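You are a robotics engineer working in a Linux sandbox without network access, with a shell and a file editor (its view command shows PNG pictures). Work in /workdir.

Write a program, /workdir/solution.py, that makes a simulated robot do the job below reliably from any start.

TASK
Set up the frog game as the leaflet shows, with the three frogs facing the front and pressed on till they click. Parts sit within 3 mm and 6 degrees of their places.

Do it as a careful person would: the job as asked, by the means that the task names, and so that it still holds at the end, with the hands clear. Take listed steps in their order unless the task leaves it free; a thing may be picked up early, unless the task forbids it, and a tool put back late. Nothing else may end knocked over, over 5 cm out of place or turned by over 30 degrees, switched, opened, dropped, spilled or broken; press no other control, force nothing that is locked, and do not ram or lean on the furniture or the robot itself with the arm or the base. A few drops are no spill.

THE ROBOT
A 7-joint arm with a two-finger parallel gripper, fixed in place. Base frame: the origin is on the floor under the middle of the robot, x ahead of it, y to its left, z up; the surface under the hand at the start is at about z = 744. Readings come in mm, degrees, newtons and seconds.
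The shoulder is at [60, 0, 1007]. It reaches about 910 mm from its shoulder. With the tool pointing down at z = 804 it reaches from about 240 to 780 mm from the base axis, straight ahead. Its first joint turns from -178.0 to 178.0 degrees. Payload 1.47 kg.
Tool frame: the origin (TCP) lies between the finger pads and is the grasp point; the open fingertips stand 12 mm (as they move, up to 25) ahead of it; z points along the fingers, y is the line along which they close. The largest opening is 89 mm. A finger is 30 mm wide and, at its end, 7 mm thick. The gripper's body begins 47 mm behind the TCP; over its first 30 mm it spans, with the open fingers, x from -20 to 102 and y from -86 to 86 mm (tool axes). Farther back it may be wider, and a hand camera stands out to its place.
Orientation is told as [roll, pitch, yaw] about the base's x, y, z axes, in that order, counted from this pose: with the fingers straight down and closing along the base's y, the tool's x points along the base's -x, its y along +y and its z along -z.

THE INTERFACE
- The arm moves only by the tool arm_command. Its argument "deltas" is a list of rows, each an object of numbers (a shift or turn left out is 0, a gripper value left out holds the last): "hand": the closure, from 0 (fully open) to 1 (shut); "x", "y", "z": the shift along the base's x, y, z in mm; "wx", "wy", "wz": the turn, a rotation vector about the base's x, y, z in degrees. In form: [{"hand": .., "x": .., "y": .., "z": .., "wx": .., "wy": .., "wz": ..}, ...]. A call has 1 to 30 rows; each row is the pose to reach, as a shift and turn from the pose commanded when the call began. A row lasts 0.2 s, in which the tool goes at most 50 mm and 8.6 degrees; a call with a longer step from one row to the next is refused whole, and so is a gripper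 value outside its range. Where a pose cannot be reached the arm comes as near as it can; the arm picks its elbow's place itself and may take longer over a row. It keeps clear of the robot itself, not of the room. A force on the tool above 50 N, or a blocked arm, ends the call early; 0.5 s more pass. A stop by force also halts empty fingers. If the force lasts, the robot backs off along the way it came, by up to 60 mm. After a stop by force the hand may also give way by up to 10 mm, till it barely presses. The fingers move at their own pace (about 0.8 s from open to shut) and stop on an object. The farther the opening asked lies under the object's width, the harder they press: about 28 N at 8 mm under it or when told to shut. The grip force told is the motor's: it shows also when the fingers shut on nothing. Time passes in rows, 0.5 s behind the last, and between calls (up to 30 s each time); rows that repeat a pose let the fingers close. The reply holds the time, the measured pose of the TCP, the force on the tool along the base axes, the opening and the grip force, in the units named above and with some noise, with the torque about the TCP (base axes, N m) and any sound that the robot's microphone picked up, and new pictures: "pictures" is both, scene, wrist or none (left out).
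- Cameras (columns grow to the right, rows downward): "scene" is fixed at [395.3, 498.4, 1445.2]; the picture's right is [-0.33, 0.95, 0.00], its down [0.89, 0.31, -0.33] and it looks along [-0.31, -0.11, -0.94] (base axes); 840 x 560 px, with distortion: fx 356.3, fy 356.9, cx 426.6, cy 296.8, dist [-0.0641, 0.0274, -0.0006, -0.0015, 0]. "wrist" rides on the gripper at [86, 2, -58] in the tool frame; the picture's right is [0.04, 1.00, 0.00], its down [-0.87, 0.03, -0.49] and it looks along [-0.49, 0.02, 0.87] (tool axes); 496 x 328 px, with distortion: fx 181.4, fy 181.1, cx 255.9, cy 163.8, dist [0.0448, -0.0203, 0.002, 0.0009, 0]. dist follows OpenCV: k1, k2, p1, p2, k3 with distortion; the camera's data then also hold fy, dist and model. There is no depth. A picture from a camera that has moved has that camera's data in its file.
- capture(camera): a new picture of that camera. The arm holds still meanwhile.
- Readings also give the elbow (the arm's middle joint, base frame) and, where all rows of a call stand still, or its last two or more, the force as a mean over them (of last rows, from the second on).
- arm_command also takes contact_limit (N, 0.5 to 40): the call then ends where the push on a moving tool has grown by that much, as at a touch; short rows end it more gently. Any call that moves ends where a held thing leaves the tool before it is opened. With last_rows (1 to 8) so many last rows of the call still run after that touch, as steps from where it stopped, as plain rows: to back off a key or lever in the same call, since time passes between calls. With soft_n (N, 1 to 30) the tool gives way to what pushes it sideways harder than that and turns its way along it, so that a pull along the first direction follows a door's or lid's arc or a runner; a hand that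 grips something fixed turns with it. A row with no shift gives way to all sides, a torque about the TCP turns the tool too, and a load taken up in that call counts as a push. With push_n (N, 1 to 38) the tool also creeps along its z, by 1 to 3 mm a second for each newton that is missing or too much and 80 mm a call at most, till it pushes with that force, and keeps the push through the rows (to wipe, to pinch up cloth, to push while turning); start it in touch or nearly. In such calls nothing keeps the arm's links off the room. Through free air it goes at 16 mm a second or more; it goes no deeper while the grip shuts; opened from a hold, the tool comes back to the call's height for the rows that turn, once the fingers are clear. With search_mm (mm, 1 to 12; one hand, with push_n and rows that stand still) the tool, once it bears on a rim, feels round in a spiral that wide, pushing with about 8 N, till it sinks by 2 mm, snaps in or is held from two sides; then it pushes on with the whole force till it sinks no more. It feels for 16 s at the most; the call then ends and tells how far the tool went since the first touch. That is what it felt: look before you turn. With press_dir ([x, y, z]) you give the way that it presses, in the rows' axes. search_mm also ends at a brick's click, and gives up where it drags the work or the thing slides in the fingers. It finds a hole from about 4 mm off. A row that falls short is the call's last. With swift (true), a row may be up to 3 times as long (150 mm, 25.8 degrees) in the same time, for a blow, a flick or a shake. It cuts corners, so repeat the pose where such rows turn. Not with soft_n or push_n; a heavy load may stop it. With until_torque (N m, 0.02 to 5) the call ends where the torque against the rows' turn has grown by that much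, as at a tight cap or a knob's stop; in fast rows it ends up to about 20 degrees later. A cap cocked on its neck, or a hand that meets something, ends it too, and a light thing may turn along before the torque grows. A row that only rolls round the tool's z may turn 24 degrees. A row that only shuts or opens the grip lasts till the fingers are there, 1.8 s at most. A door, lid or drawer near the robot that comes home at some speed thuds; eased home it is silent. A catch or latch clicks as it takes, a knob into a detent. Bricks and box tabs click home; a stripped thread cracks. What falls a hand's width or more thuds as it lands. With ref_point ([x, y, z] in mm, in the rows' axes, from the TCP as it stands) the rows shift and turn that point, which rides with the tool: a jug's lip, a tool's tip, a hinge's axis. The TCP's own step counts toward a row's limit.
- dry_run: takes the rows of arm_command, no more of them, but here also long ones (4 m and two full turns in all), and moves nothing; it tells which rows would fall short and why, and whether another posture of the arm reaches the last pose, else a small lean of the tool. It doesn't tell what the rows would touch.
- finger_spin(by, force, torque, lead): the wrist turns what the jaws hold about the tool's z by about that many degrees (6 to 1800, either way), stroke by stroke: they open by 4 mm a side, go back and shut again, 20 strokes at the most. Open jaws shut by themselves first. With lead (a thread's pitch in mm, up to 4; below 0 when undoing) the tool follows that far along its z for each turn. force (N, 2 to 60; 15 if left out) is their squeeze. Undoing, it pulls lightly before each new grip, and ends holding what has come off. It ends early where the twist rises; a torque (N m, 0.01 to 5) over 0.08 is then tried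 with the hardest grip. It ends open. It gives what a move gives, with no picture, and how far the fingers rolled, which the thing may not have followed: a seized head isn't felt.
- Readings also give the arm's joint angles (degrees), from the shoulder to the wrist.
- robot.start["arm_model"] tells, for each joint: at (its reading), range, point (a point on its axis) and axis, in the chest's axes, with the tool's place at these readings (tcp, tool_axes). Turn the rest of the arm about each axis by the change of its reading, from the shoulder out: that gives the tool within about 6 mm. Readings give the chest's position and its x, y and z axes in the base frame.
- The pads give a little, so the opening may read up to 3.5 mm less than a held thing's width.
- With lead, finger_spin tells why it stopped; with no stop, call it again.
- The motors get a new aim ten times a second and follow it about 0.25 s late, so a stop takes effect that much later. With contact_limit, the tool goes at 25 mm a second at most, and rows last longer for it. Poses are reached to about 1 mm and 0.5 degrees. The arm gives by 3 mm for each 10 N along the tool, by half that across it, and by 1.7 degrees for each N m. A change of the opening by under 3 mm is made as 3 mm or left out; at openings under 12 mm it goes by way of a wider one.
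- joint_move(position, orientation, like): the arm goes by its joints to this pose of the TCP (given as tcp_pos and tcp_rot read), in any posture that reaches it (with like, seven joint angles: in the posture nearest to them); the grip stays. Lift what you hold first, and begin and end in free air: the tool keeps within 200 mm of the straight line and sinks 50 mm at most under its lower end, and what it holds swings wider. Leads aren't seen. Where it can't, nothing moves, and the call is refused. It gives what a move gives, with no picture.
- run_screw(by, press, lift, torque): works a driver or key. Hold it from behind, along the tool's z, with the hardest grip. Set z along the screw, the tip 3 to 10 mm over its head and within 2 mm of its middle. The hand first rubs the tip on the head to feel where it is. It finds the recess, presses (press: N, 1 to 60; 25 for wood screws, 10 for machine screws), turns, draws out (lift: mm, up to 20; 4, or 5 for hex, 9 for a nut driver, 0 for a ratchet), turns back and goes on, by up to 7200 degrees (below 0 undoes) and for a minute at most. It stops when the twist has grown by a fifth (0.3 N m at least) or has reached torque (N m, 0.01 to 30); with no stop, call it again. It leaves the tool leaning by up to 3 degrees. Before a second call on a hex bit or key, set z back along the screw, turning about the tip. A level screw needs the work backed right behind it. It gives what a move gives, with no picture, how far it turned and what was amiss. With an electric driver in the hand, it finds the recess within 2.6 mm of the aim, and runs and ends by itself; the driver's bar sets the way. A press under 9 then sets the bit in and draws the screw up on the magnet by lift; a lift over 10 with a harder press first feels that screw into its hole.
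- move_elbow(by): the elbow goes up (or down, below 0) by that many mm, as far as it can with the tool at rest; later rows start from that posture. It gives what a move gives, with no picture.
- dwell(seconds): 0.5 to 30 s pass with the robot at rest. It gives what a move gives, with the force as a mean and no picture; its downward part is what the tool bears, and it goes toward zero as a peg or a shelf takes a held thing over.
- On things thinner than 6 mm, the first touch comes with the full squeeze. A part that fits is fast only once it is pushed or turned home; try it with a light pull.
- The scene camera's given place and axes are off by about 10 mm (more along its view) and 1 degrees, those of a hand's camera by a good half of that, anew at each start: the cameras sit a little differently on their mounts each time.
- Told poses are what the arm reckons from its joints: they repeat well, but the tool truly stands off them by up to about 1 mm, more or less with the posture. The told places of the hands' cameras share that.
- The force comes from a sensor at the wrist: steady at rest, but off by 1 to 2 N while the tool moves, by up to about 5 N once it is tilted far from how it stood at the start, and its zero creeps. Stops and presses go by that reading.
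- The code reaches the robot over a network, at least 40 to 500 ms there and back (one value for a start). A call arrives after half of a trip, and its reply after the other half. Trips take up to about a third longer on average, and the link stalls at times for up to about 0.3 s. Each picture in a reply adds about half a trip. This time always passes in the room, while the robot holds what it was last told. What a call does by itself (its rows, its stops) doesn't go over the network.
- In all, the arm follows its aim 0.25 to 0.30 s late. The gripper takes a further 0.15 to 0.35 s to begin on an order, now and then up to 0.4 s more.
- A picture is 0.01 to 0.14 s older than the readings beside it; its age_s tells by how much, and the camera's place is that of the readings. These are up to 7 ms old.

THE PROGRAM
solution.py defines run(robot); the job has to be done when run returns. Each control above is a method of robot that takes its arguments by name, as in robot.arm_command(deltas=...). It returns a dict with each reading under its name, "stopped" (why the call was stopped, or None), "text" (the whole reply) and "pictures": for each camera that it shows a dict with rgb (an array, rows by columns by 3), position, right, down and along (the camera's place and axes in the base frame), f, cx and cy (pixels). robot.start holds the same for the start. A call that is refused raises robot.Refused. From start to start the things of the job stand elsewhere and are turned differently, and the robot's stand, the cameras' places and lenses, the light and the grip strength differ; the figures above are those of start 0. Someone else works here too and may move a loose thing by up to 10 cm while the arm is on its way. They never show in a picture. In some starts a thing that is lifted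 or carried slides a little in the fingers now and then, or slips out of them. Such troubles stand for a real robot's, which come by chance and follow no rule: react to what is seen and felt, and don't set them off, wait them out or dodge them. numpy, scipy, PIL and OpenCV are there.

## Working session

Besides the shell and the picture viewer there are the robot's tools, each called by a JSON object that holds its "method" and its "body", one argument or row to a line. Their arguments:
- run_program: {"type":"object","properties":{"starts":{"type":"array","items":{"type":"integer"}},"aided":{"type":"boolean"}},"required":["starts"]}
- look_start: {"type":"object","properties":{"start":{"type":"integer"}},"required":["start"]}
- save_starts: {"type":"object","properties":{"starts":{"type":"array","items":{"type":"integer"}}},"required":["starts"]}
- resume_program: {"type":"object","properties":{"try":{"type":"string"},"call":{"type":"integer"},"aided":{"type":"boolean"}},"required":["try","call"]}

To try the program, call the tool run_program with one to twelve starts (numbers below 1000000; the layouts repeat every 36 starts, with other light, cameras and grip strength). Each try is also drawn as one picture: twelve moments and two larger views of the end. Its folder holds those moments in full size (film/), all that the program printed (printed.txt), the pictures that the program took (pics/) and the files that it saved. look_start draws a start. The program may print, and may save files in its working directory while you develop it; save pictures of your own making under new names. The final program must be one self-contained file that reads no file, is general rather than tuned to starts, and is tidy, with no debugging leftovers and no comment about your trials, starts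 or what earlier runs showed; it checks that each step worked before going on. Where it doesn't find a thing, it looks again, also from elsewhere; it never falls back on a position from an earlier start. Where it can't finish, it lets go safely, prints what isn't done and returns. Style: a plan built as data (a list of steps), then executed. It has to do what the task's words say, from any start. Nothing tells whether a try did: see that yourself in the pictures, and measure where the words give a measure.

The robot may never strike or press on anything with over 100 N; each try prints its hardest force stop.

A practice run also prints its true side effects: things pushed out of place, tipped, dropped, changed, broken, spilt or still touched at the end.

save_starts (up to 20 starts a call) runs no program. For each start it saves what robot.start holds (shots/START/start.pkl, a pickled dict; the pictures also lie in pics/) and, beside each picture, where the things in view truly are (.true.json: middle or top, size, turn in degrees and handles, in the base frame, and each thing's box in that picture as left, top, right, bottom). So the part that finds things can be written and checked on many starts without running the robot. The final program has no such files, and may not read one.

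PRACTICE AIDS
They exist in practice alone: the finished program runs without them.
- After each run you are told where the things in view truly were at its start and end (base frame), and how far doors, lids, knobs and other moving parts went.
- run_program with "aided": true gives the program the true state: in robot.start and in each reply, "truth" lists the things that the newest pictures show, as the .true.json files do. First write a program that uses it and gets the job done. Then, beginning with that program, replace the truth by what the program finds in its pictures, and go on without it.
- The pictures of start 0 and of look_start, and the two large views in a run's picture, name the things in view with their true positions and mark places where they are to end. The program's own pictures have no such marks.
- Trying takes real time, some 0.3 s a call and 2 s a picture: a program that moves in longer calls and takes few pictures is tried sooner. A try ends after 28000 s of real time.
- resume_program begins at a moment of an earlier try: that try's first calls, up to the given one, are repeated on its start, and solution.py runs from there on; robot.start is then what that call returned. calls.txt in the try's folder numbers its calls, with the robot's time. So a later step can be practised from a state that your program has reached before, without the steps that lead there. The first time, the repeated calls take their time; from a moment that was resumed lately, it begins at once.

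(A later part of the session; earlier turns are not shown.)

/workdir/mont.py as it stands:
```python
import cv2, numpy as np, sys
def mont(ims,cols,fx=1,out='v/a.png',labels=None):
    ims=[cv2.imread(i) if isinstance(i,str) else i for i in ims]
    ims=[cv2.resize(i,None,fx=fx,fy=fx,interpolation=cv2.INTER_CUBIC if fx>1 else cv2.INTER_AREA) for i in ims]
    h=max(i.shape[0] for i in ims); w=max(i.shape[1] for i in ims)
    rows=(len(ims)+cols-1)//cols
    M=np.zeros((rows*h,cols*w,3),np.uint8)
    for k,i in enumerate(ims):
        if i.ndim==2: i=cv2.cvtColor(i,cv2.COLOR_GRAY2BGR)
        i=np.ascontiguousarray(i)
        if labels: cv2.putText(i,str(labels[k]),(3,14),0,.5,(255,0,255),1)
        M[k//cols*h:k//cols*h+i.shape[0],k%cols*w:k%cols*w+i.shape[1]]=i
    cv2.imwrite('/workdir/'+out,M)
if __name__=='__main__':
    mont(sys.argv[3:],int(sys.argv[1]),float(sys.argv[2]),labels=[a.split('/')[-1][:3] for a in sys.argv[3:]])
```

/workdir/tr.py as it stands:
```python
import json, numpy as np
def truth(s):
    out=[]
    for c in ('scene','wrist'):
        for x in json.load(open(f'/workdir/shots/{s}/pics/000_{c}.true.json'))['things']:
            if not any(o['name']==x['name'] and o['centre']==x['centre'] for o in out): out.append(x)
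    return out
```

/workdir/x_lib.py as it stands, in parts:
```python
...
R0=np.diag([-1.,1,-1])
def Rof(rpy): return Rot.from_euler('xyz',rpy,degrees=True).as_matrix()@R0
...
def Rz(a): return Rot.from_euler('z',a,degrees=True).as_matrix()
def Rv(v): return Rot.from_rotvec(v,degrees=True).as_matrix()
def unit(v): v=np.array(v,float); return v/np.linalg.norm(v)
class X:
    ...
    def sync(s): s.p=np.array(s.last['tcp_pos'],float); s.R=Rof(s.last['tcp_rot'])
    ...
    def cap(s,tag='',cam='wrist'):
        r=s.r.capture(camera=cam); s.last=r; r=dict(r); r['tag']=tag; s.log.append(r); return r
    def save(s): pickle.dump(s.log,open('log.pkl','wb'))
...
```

View /workdir/v/a.png

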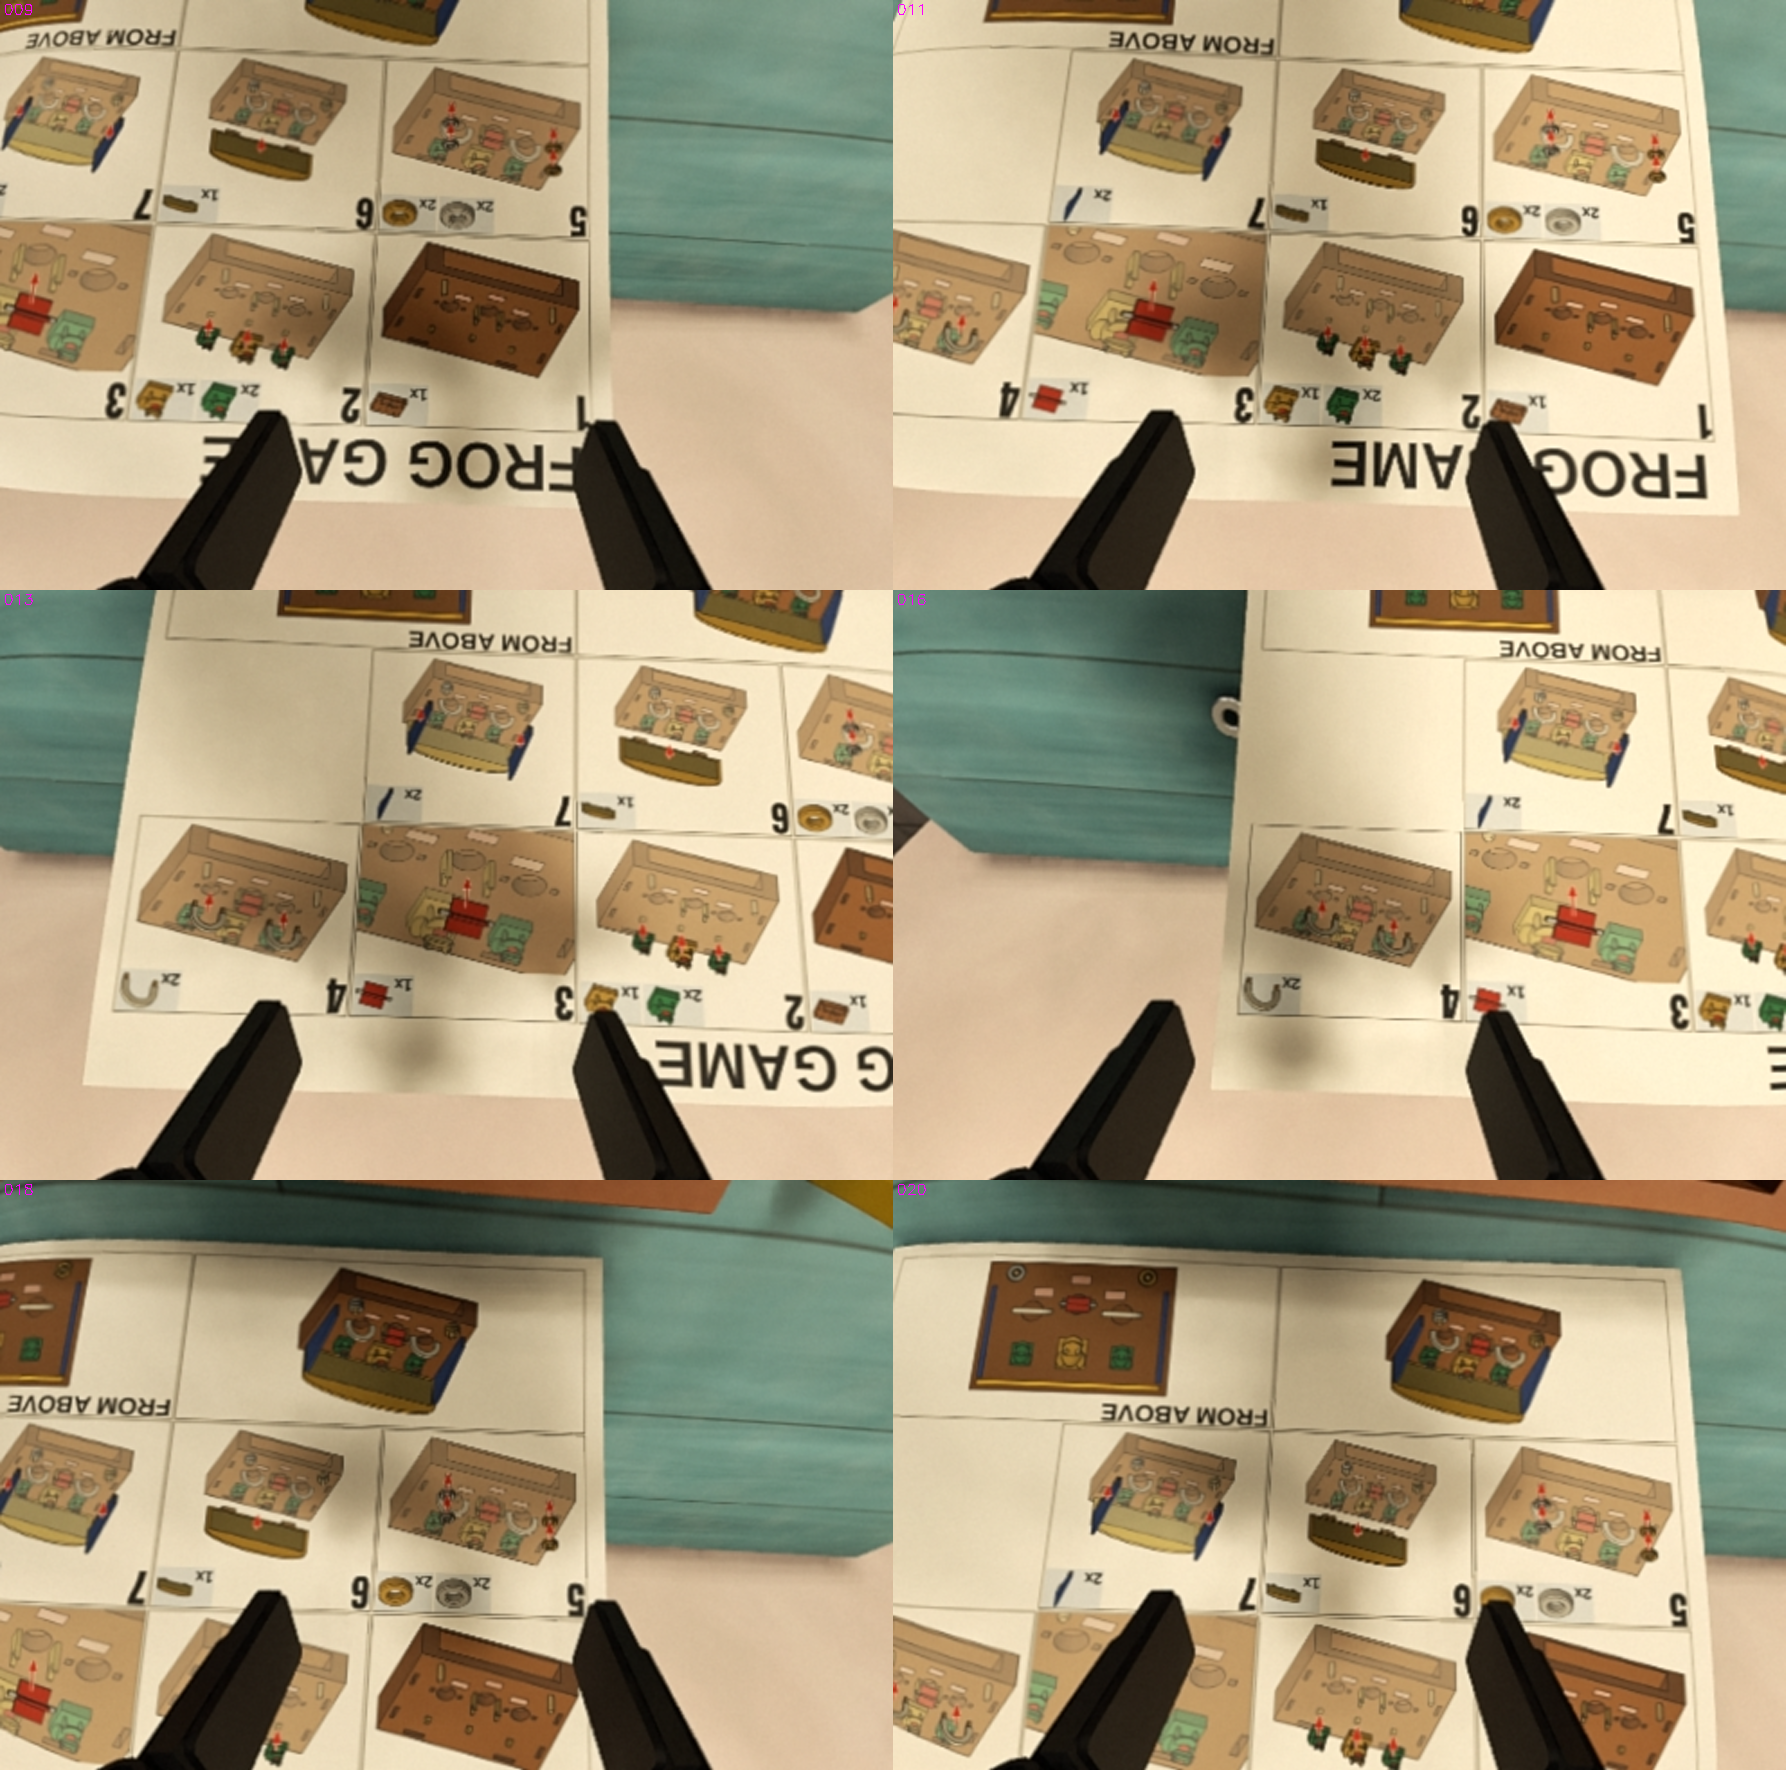

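```bash
cd /workdir
cat >> x_lib.py <<'E'
class Kin:
    def __init__(s,start):
        m=start['arm_model']; c=np.array(start['chest position'])
        s.q0=np.radians(m['at']); s.pt=np.array(m['point'])+c; s.ax=np.array([unit(a) for a in m['axis']])
        s.tcp=np.array(m['tcp'])+c; s.R=Rot.from_matrix(np.array(m['tool_axes']).T).as_matrix(); s.lim=np.radians(m['range'])
        s.K=np.array([np.cross(np.eye(3),a) for a in s.ax]); s.K2=s.K@s.K
    def fk(s,q):
        d=q-s.q0; Rs=np.eye(3)+np.sin(d)[:,None,None]*s.K+(1-np.cos(d))[:,None,None]*s.K2
        R=np.eye(3); t=np.zeros(3); P=[];A=[]
        for i in range(7):
            P.append(R@s.pt[i]+t); A.append(R@s.ax[i])
            t=t+R@(s.pt[i]-Rs[i]@s.pt[i]); R=R@Rs[i]
        return R@s.tcp+t,R@s.R,np.array(P),np.array(A)
    def ik(s,p,R,q=None):
        if q is None:
            w=p-R[:,2]*247; az=np.arctan2(w[1],w[0]-60)
            q=np.array([az,.3,0,1.6,0,1.2,0]); _,R1,_,_=s.fk(q); M=R1.T@R
            q[6]=np.arctan2(M[1,0]-M[0,1],M[0,0]+M[1,1])
        for i in range(60):
            p1,R1,P,A=s.fk(q)
            e=np.r_[(p-p1)/300,Rot.from_matrix(R@R1.T).as_rotvec()]
            if np.linalg.norm(e)<1e-4:
                q[6]=(q[6]+np.pi)%(2*np.pi)-np.pi
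                return q if np.all(q>s.lim[:,0]+.05) and np.all(q<s.lim[:,1]-.05) else None
            J=np.vstack([np.cross(A,p1-P).T/300,A.T]); J[:,2]*=.3
            d=J.T@np.linalg.solve(J@J.T+1e-3*np.eye(6),e); d[2]*=.3
            q=q+d*min(1,.4/np.abs(d).max())
        return None
def goto(x,kin,p,R,hand=None):
    q1=kin.ik(np.array(p,float),R)
    if q1 is None: print('no ik',p); return None
    r=x.last if 'joint angles' in x.last else x.lastm
    q0=np.radians(r['joint angles']); p0=np.array(r['tcp_pos']); Rs=Rof(r['tcp_rot'])
    n=int(max(np.linalg.norm(p-p0)/40,np.degrees(np.abs(q1-q0).sum())/9,1))+1
    path=[(p0+(p-p0)*i/n,kin.fk(q0+(q1-q0)*i/n)[1]) for i in range(1,n)]+[(p,R)]
    out=[];pp,RR=p0,Rs
    for a,b in path:
        w=Rot.from_matrix(b@RR.T).as_rotvec(degrees=True); k=int(np.linalg.norm(w)/7.5)+1
        out+=[(pp+(a-pp)*j/k,Rv(w*j/k)@RR) for j in range(1,k+1)]; pp,RR=a,b
    out+=[out[-1]]
    for i in range(0,len(out),30):
        rows=[dict(zip(('x','y','z','wx','wy','wz'),map(float,np.r_[a-p0,Rot.from_matrix(b@Rs.T).as_rotvec(degrees=True)]))) for a,b in out[i:i+30]]
        if hand is not None:
            for r in rows: r['hand']=hand
        r=x.r.arm_command(deltas=rows); x.last=x.lastm=r; x.sync(); p0,Rs=x.p,x.R
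        if r['stopped'] or 'out of reach' in r['text']: print('STOP',p,np.degrees(q1).round(),r['text']); return None
    return r
E
cat > x1.py <<'E'
def run(robot):
    x=X(robot); kin=Kin(robot.start)
    T=robot.start['truth']
    z0=[t for t in T if 'ring' in t['name']][0]['foot_top_z'][0]
    def shot(tag,c,yaw,tilt,h,off=0):
        R=Rz(yaw)@Rv([0,tilt,0])@R0
        a=R@Rv([0,off,0])@x.cR[:,2]
        camz=z0+h+(R@x.cp)[2]
        p=np.array(c,float)+a*(camz-c[2])/a[2]-R@x.cp
        if p[2]>x.p[2]+5: goto(x,kin,np.r_[x.p[:2],p[2]],x.R)
        if p[2]<x.p[2]-5:
            if not goto(x,kin,np.r_[p[:2],x.p[2]],R): return
        r=goto(x,kin,p,R)
        if r:
            r2=x.cap(tag); r2['tcp_pos']=r['tcp_pos']; r2['tcp_rot']=r['tcp_rot']; r2['q']=r['joint angles']; return r2
    r=shot('over',[300,400,z0],225,25,330)
    B=[t for t in r['truth'] if 'game base' in t['name']][0]; print(B)
    c=np.array([*B['centre'][:2],z0+70]); by=B['yaw']
    for yaw in (10,-90,-180,-250):
        shot('base',c,by+90+yaw-30,25,200)
        shot('base',c,by+90+yaw-30,0,180)
    for u in (-100,0,100):
        for v in (-55,55):
            shot('basec',c+Rz(by)@[u,v,0],by+(180 if u>0 else 0),10,135,10)
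    for yaw in (90,-90,-30): shot('cradle',c+Rz(by)@[0,-35,15],by+yaw+20,-10,135,0)
    goto(x,kin,x.p+[0,0,60],x.R)
    for t in T:
        if t['name'].endswith('frog') and t['centre'][0]>500:
            for yaw in range(60,360,45): shot(t['name'],t['centre'],yaw,-15,85,0)
    for t in T:
        if t['name'].startswith('large'):
            for yaw in range(60,380,45): shot(t['name'],t['centre'],yaw,-15,125,0)
    A=[t for t in T if 'arch holder' in t['name']][0]
    for yaw in range(60,380,60): shot('arch',[*A['centre'][:2],z0+35],yaw,-10,125,0)
    goto(x,kin,x.p+[0,0,60],x.R)
    A=[t for t in T if 'blue' in t['name']][0]
    for yaw in range(130,440,45): shot('board',[*A['centre'][:2],z0+60],yaw,-5,180,0)
    x.save()
E
cat x_lib.py x1.py > solution.py
```

```text
(no output)
```

{"method": "run_program", "body": {
  "starts": [2],
  "aided": true
}}

```text
start 2: the program ran to its end; ended at 295 s after 127 calls; force stops 0; side effects: none; picture: runs/005_start2/film.png
truly, at the start (base frame, mm): yellow back board middle [130.0, 623.0, 799.0], turned -133.0 degrees; blue side board middle [92.0, 660.0, 781.0], turned 47.0 degrees; blue side board middle [52.0, 697.0, 781.0], turned 47.0 degrees; red paddle wheel middle [415.0, 489.0, 747.0], turned -13.0 degrees; white arch middle [397.0, 96.0, 768.0], turned 153.0 degrees; white arch middle [417.0, 136.0, 768.0], turned 153.0 degrees; gold throwing ring middle [459.0, 246.0, 738.0], turned -52.0 degrees; gold throwing ring middle [542.0, 168.0, 738.0], turned -89.0 degrees; silver throwing ring middle [455.0, 172.0, 738.0], turned -84.0 degrees; silver throwing ring middle [495.0, 52.0, 738.0], turned 24.0 degrees; large gold frog middle [492.0, 339.0, 763.0], turned -54.0 degrees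; small green frog middle [643.0, 287.0, 756.0], turned -47.0 degrees; small green frog middle [603.0, -13.0, 750.0], turned 12.0 degrees; arch holder middle [407.0, 116.0, 743.0], turned -27.0 degrees
truly, at the end (base frame, mm): yellow back board middle [130.0, 623.0, 799.0], turned -133.0 degrees; blue side board middle [92.0, 660.0, 781.0], turned 47.0 degrees; blue side board middle [52.0, 697.0, 781.0], turned 47.0 degrees; red paddle wheel middle [415.0, 489.0, 747.0], turned -13.0 degrees; white arch middle [397.0, 96.0, 768.0], turned 153.0 degrees; white arch middle [417.0, 136.0, 768.0], turned 153.0 degrees; gold throwing ring middle [459.0, 246.0, 738.0], turned -52.0 degrees; gold throwing ring middle [542.0, 168.0, 738.0], turned -89.0 degrees; silver throwing ring middle [455.0, 172.0, 738.0], turned -84.0 degrees; silver throwing ring middle [495.0, 52.0, 738.0], turned 24.0 degrees; large gold frog middle [492.0, 339.0, 763.0], turned -54.0 degrees; small green frog middle [643.0, 287.0, 756.0], turned -47.0 degrees; small green frog middle [603.0, -13.0, 750.0], turned 12.0 degrees; slotted board holder middle [91.0, 659.0, 743.0], turned -43.0 degrees; frog game base middle [275.0, 421.0, 783.0], turned -51.0 degrees
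{'name': 'frog game base', 'centre': [275.0, 421.0, 783.0], 'size': [297.0, 214.0, 98.0], 'yaw': -51.0, 'tilt': 0, 'foot_top_z': [734.0, 832.0]}
no ik [258.9848806  419.99912689 869.        ]
```

```bash
cd /workdir; python3 - <<'E'
import pickle
from mont import *
L=pickle.load(open('runs/005_start2/log.pkl','rb'))
print([(i,r['tag']) for i,r in enumerate(L)])
g=lambda idx:[L[i]['pictures']['wrist']['rgb'][...,::-1] for i in idx]
mont(g(range(0,17)),4,.85,labels=range(0,17))
idx=range(17,41)
mont([i[90:240,160:320] for i in g(idx)],6,1.8,'v/b.png',labels=idx)
idx=range(41,len(L))
mont([i[20:300,60:430] for i in g(idx)],4,1.15,'v/c.png',labels=idx)
E
```

```text
[(0, 'over'), (1, 'base'), (2, 'base'), (3, 'base'), (4, 'base'), (5, 'base'), (6, 'base'), (7, 'base'), (8, 'base'), (9, 'basec'), (10, 'basec'), (11, 'basec'), (12, 'basec'), (13, 'basec'), (14, 'basec'), (15, 'cradle'), (16, 'cradle'), (17, 'small green frog'), (18, 'small green frog'), (19, 'small green frog'), (20, 'small green frog'), (21, 'small green frog'), (22, 'small green frog'), (23, 'small green frog'), (24, 'small green frog'), (25, 'small green frog'), (26, 'small green frog'), (27, 'small green frog'), (28, 'small green frog'), (29, 'small green frog'), (30, 'small green frog'), (31, 'large gold frog'), (32, 'large gold frog'), (33, 'large gold frog'), (34, 'large gold frog'), (35, 'large gold frog'), (36, 'large gold frog'), (37, 'large gold frog'), (38, 'large gold frog'), (39, 'arch'), (40, 'arch'), (41, 'arch'), (42, 'arch'), (43, 'arch'), (44, 'arch'), (45, 'board'), (46, 'board'), (47, 'board'), (48, 'board'), (49, 'board'), (50, 'board'), (51, 'board')]
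```

View /workdir/v/a.png

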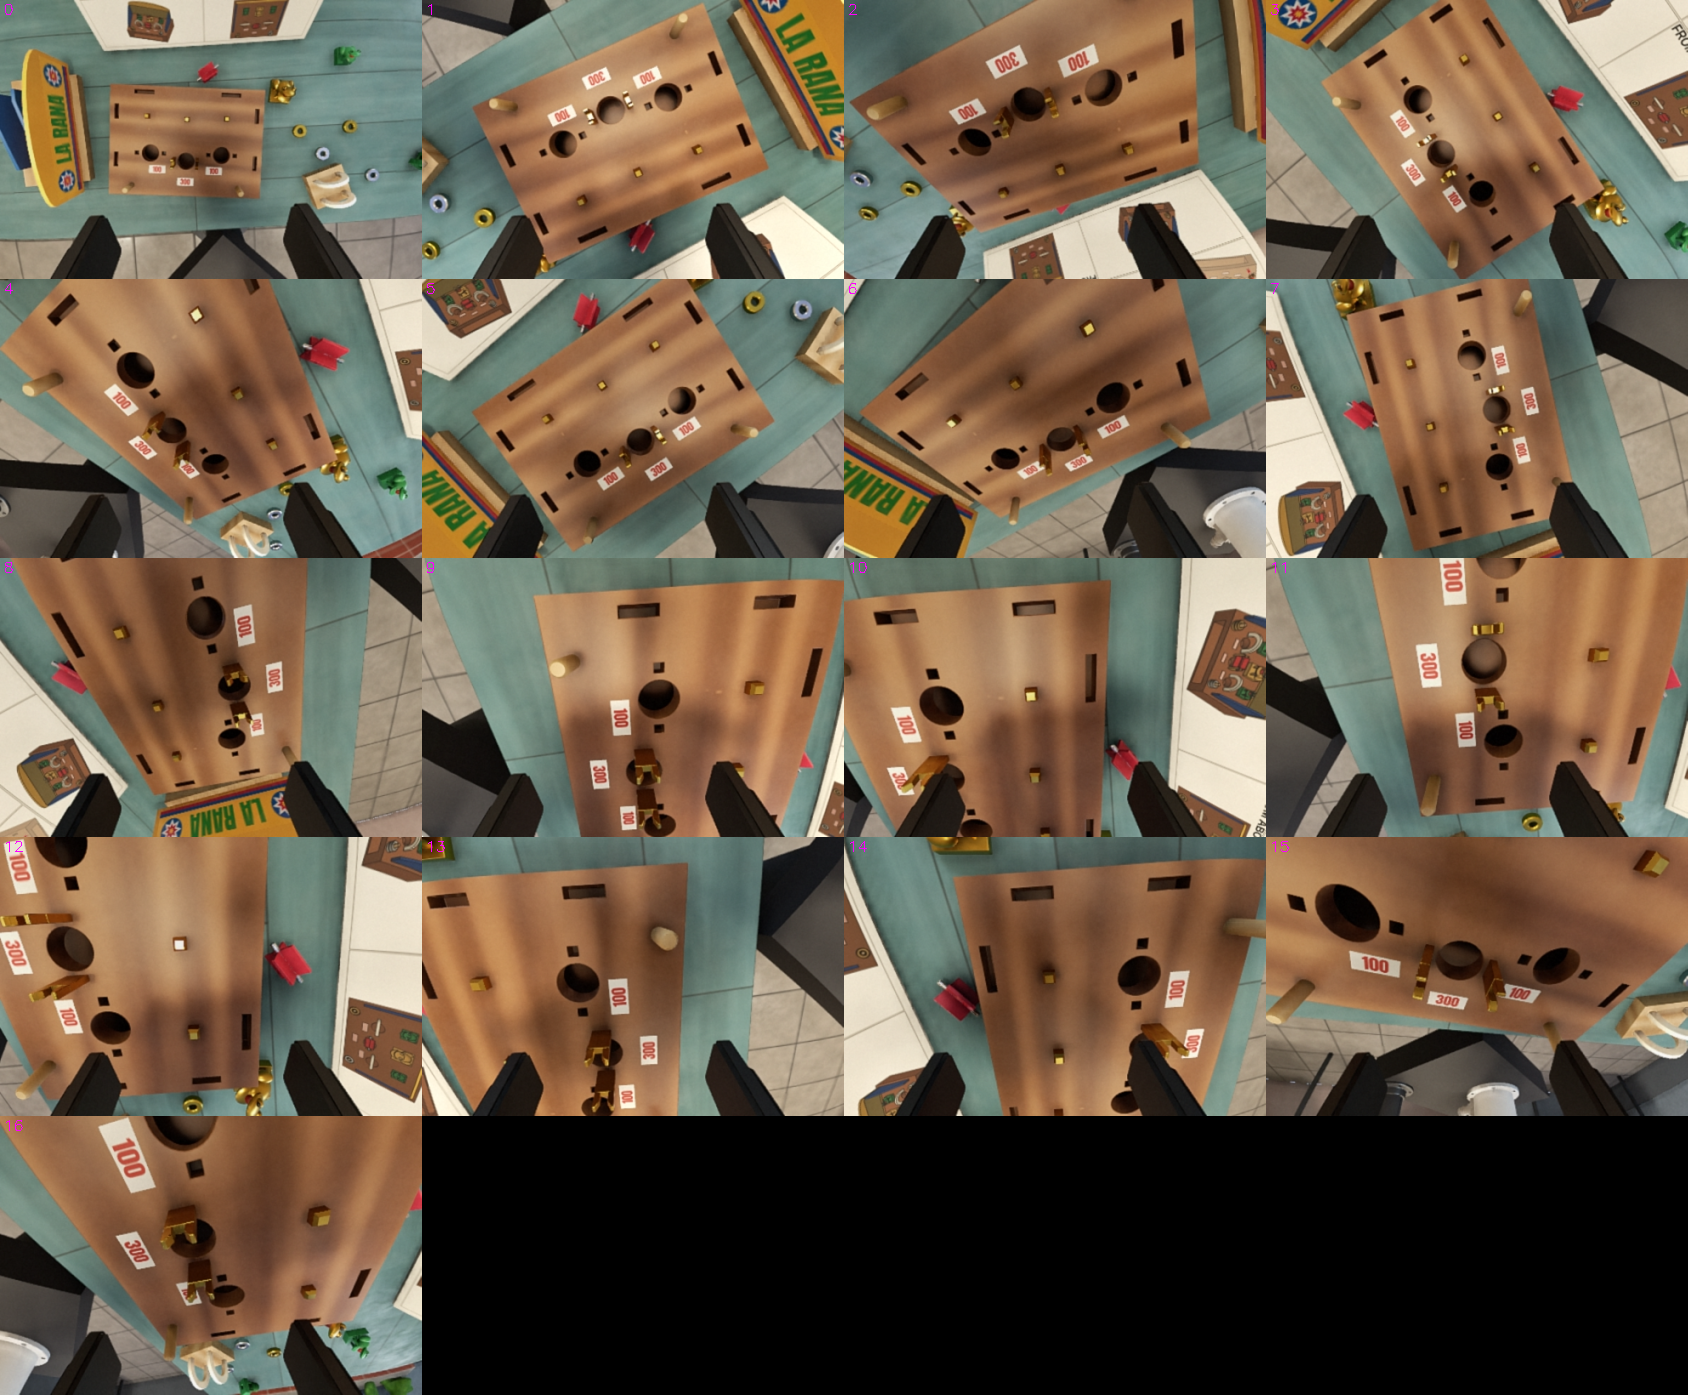

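View /workdir/v/b.png

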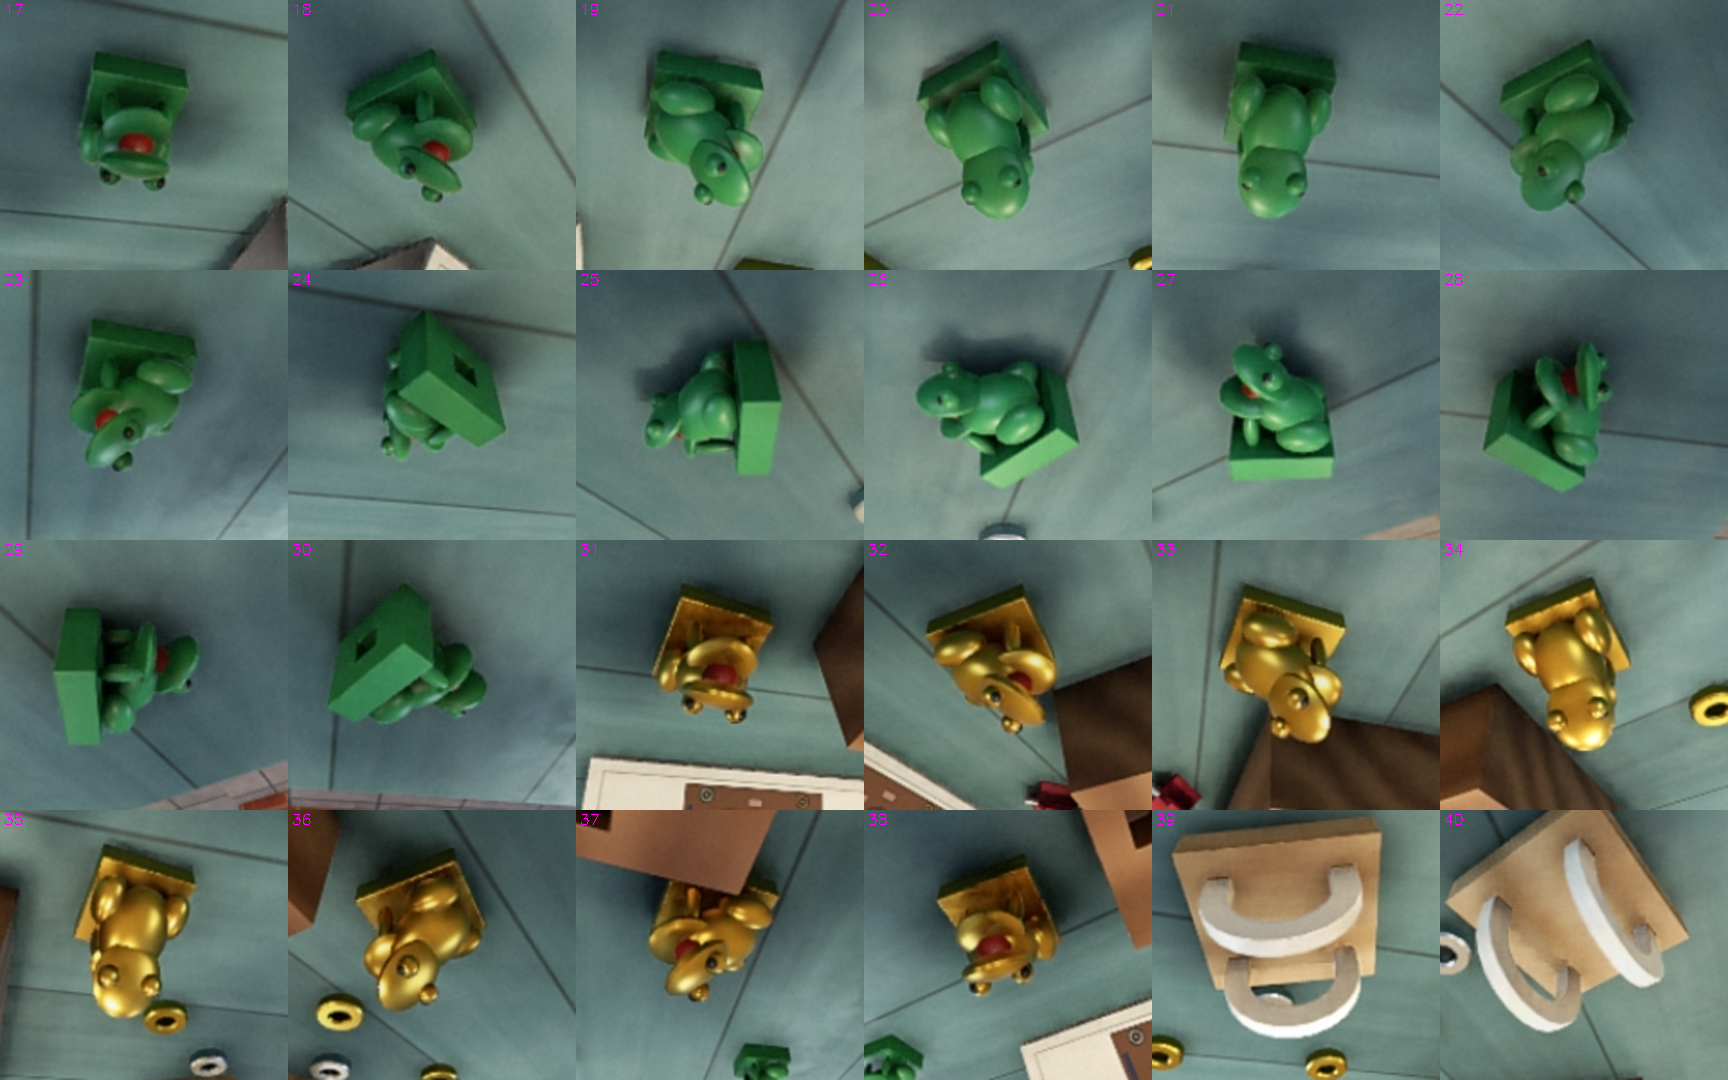

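View /workdir/v/c.png

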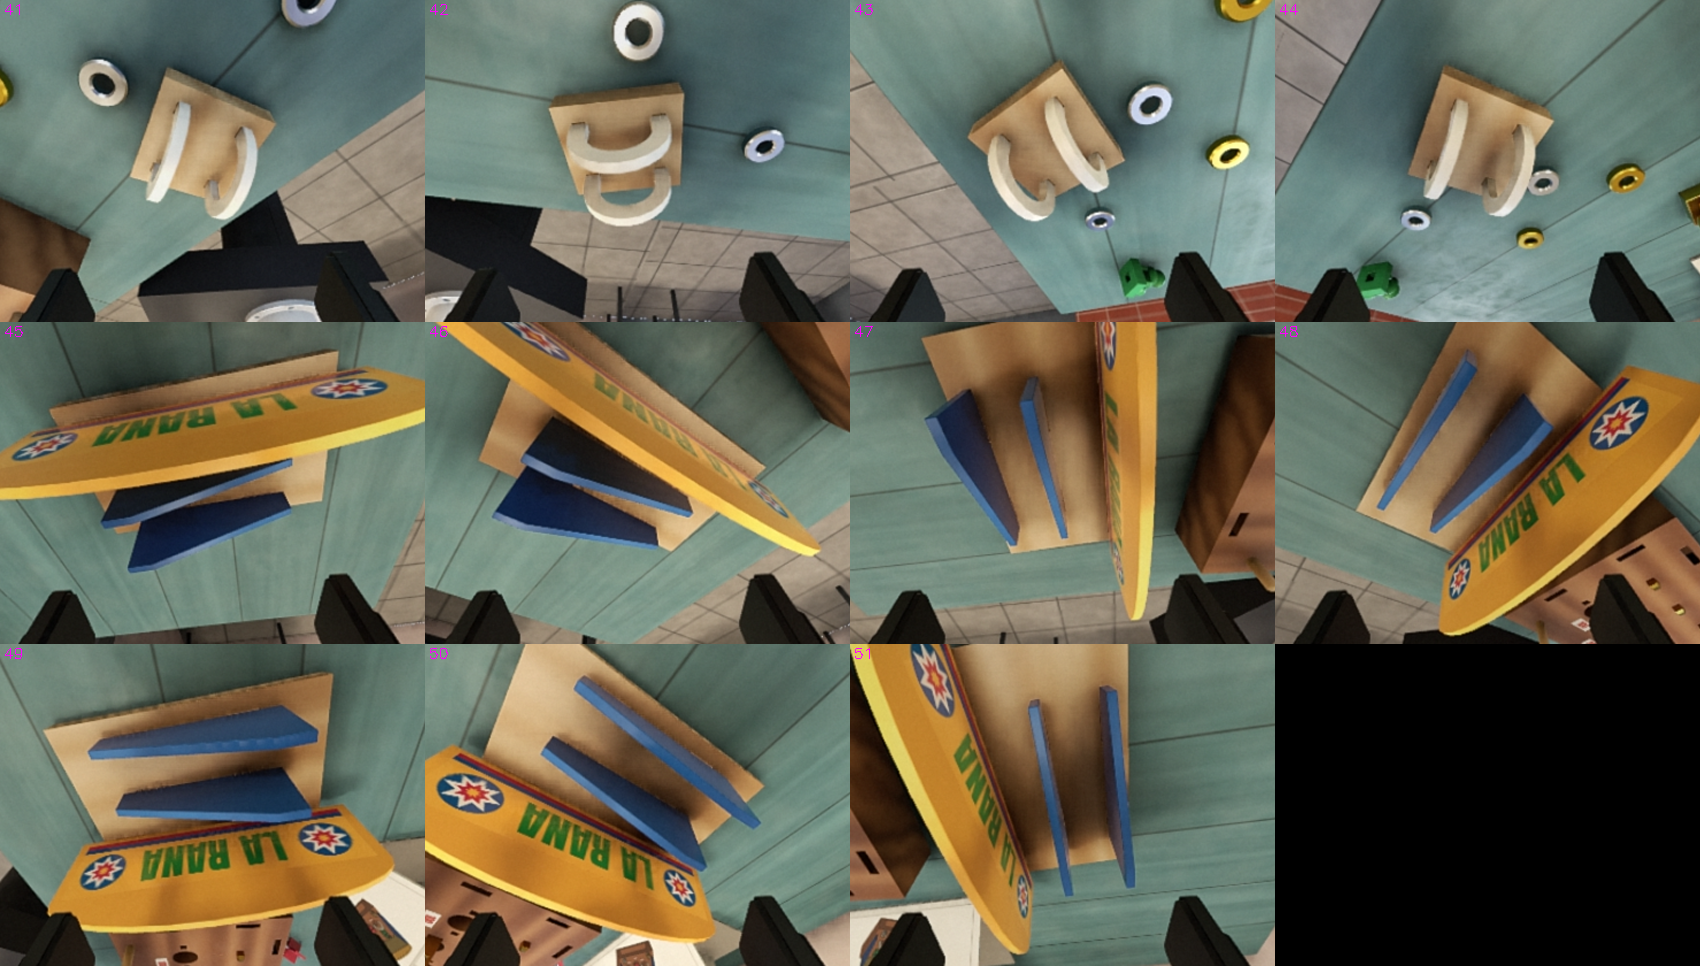

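```bash
cd /workdir; mkdir -p src dev; cat > dev/c0.py <<'E'
import sys; sys.path.insert(0,'/workdir')
from x_lib import *
from mont import mont
def campose(p):
    T=np.eye(4); T[:3,:3]=Rot.from_matrix(np.array([p['right'],p['down'],p['along']]).T).as_matrix(); T[:3,3]=p['position']; return T
def proj(p,T,X):
    c=(X-T[:3,3])@T[:3,:3]; x=c[...,0]/c[...,2]; y=c[...,1]/c[...,2]; k1,k2,p1,p2,k3=p['dist']; r=np.minimum(x*x+y*y,3)
    g=1+k1*r+k2*r*r
    return np.stack([p['f']*(x*g+2*p1*x*y+p2*(r+2*x*x))+p['cx'],p['fy']*(y*g+p1*(r+2*y*y)+2*p2*x*y)+p['cy']],-1)
def se3(v):
    T=np.eye(4); T[:3,:3]=Rv(v[3:]); T[:3,3]=v[:3]; return T
E
python3 - <<'E'
from dev.c0 import *
L=pickle.load(open('runs/005_start2/log.pkl','rb'))
out=[]
for i in (1,5):
    p=L[i]['pictures']['wrist']
    u,v=np.meshgrid(np.arange(-170,170,.4),np.arange(130,-130,-.4))
    s=297/309
    X=np.stack([u*s,v*s,0*u],-1)@Rz(-51).T+[275,421,734+62*s]
    m=proj(p,campose(p),X).astype(np.float32)
    im=cv2.remap(p['rgb'][...,::-1],m[...,0],m[...,1],cv2.INTER_CUBIC)
    for a in range(-160,161,20):
        cv2.line(im,(int((a+170)/.4),0),(int((a+170)/.4),12),(255,255,255)); cv2.putText(im,str(a),(int((a+170)/.4)-12,24),0,.35,(255,255,255))
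        cv2.line(im,(0,int((130-a)/.4)),(12,int((130-a)/.4)),(255,255,255)); cv2.putText(im,str(a),(14,int((130-a)/.4)+3),0,.35,(255,255,255))
    out.append(im)
mont(out,2)
for s in range(36):
    w=pickle.load(open(f'shots/{s}/start.pkl','rb'))['pictures']['wrist']
    if w['f']<145: print(s,w['f'],w['dist'])
E
```

```text
11 131.7 [ 0.0424  0.     -0.0014 -0.002   0.    ]
12 125.1 [ 0.0777 -0.0113 -0.0013 -0.001   0.    ]
14 144.1 [ 0.0876 -0.0159 -0.0017  0.0013  0.    ]
17 140.9 [ 0.0986 -0.0205  0.0014  0.0009  0.    ]
18 138.3 [ 0.0698 -0.0124 -0.0022  0.001   0.    ]
26 142.8 [ 0.099  -0.0211  0.0014  0.0005  0.    ]
32 140.5 [ 0.0927 -0.0114 -0.0011  0.0002  0.    ]
34 139.7 [ 0.1    -0.0125 -0.001   0.0009  0.    ]
```

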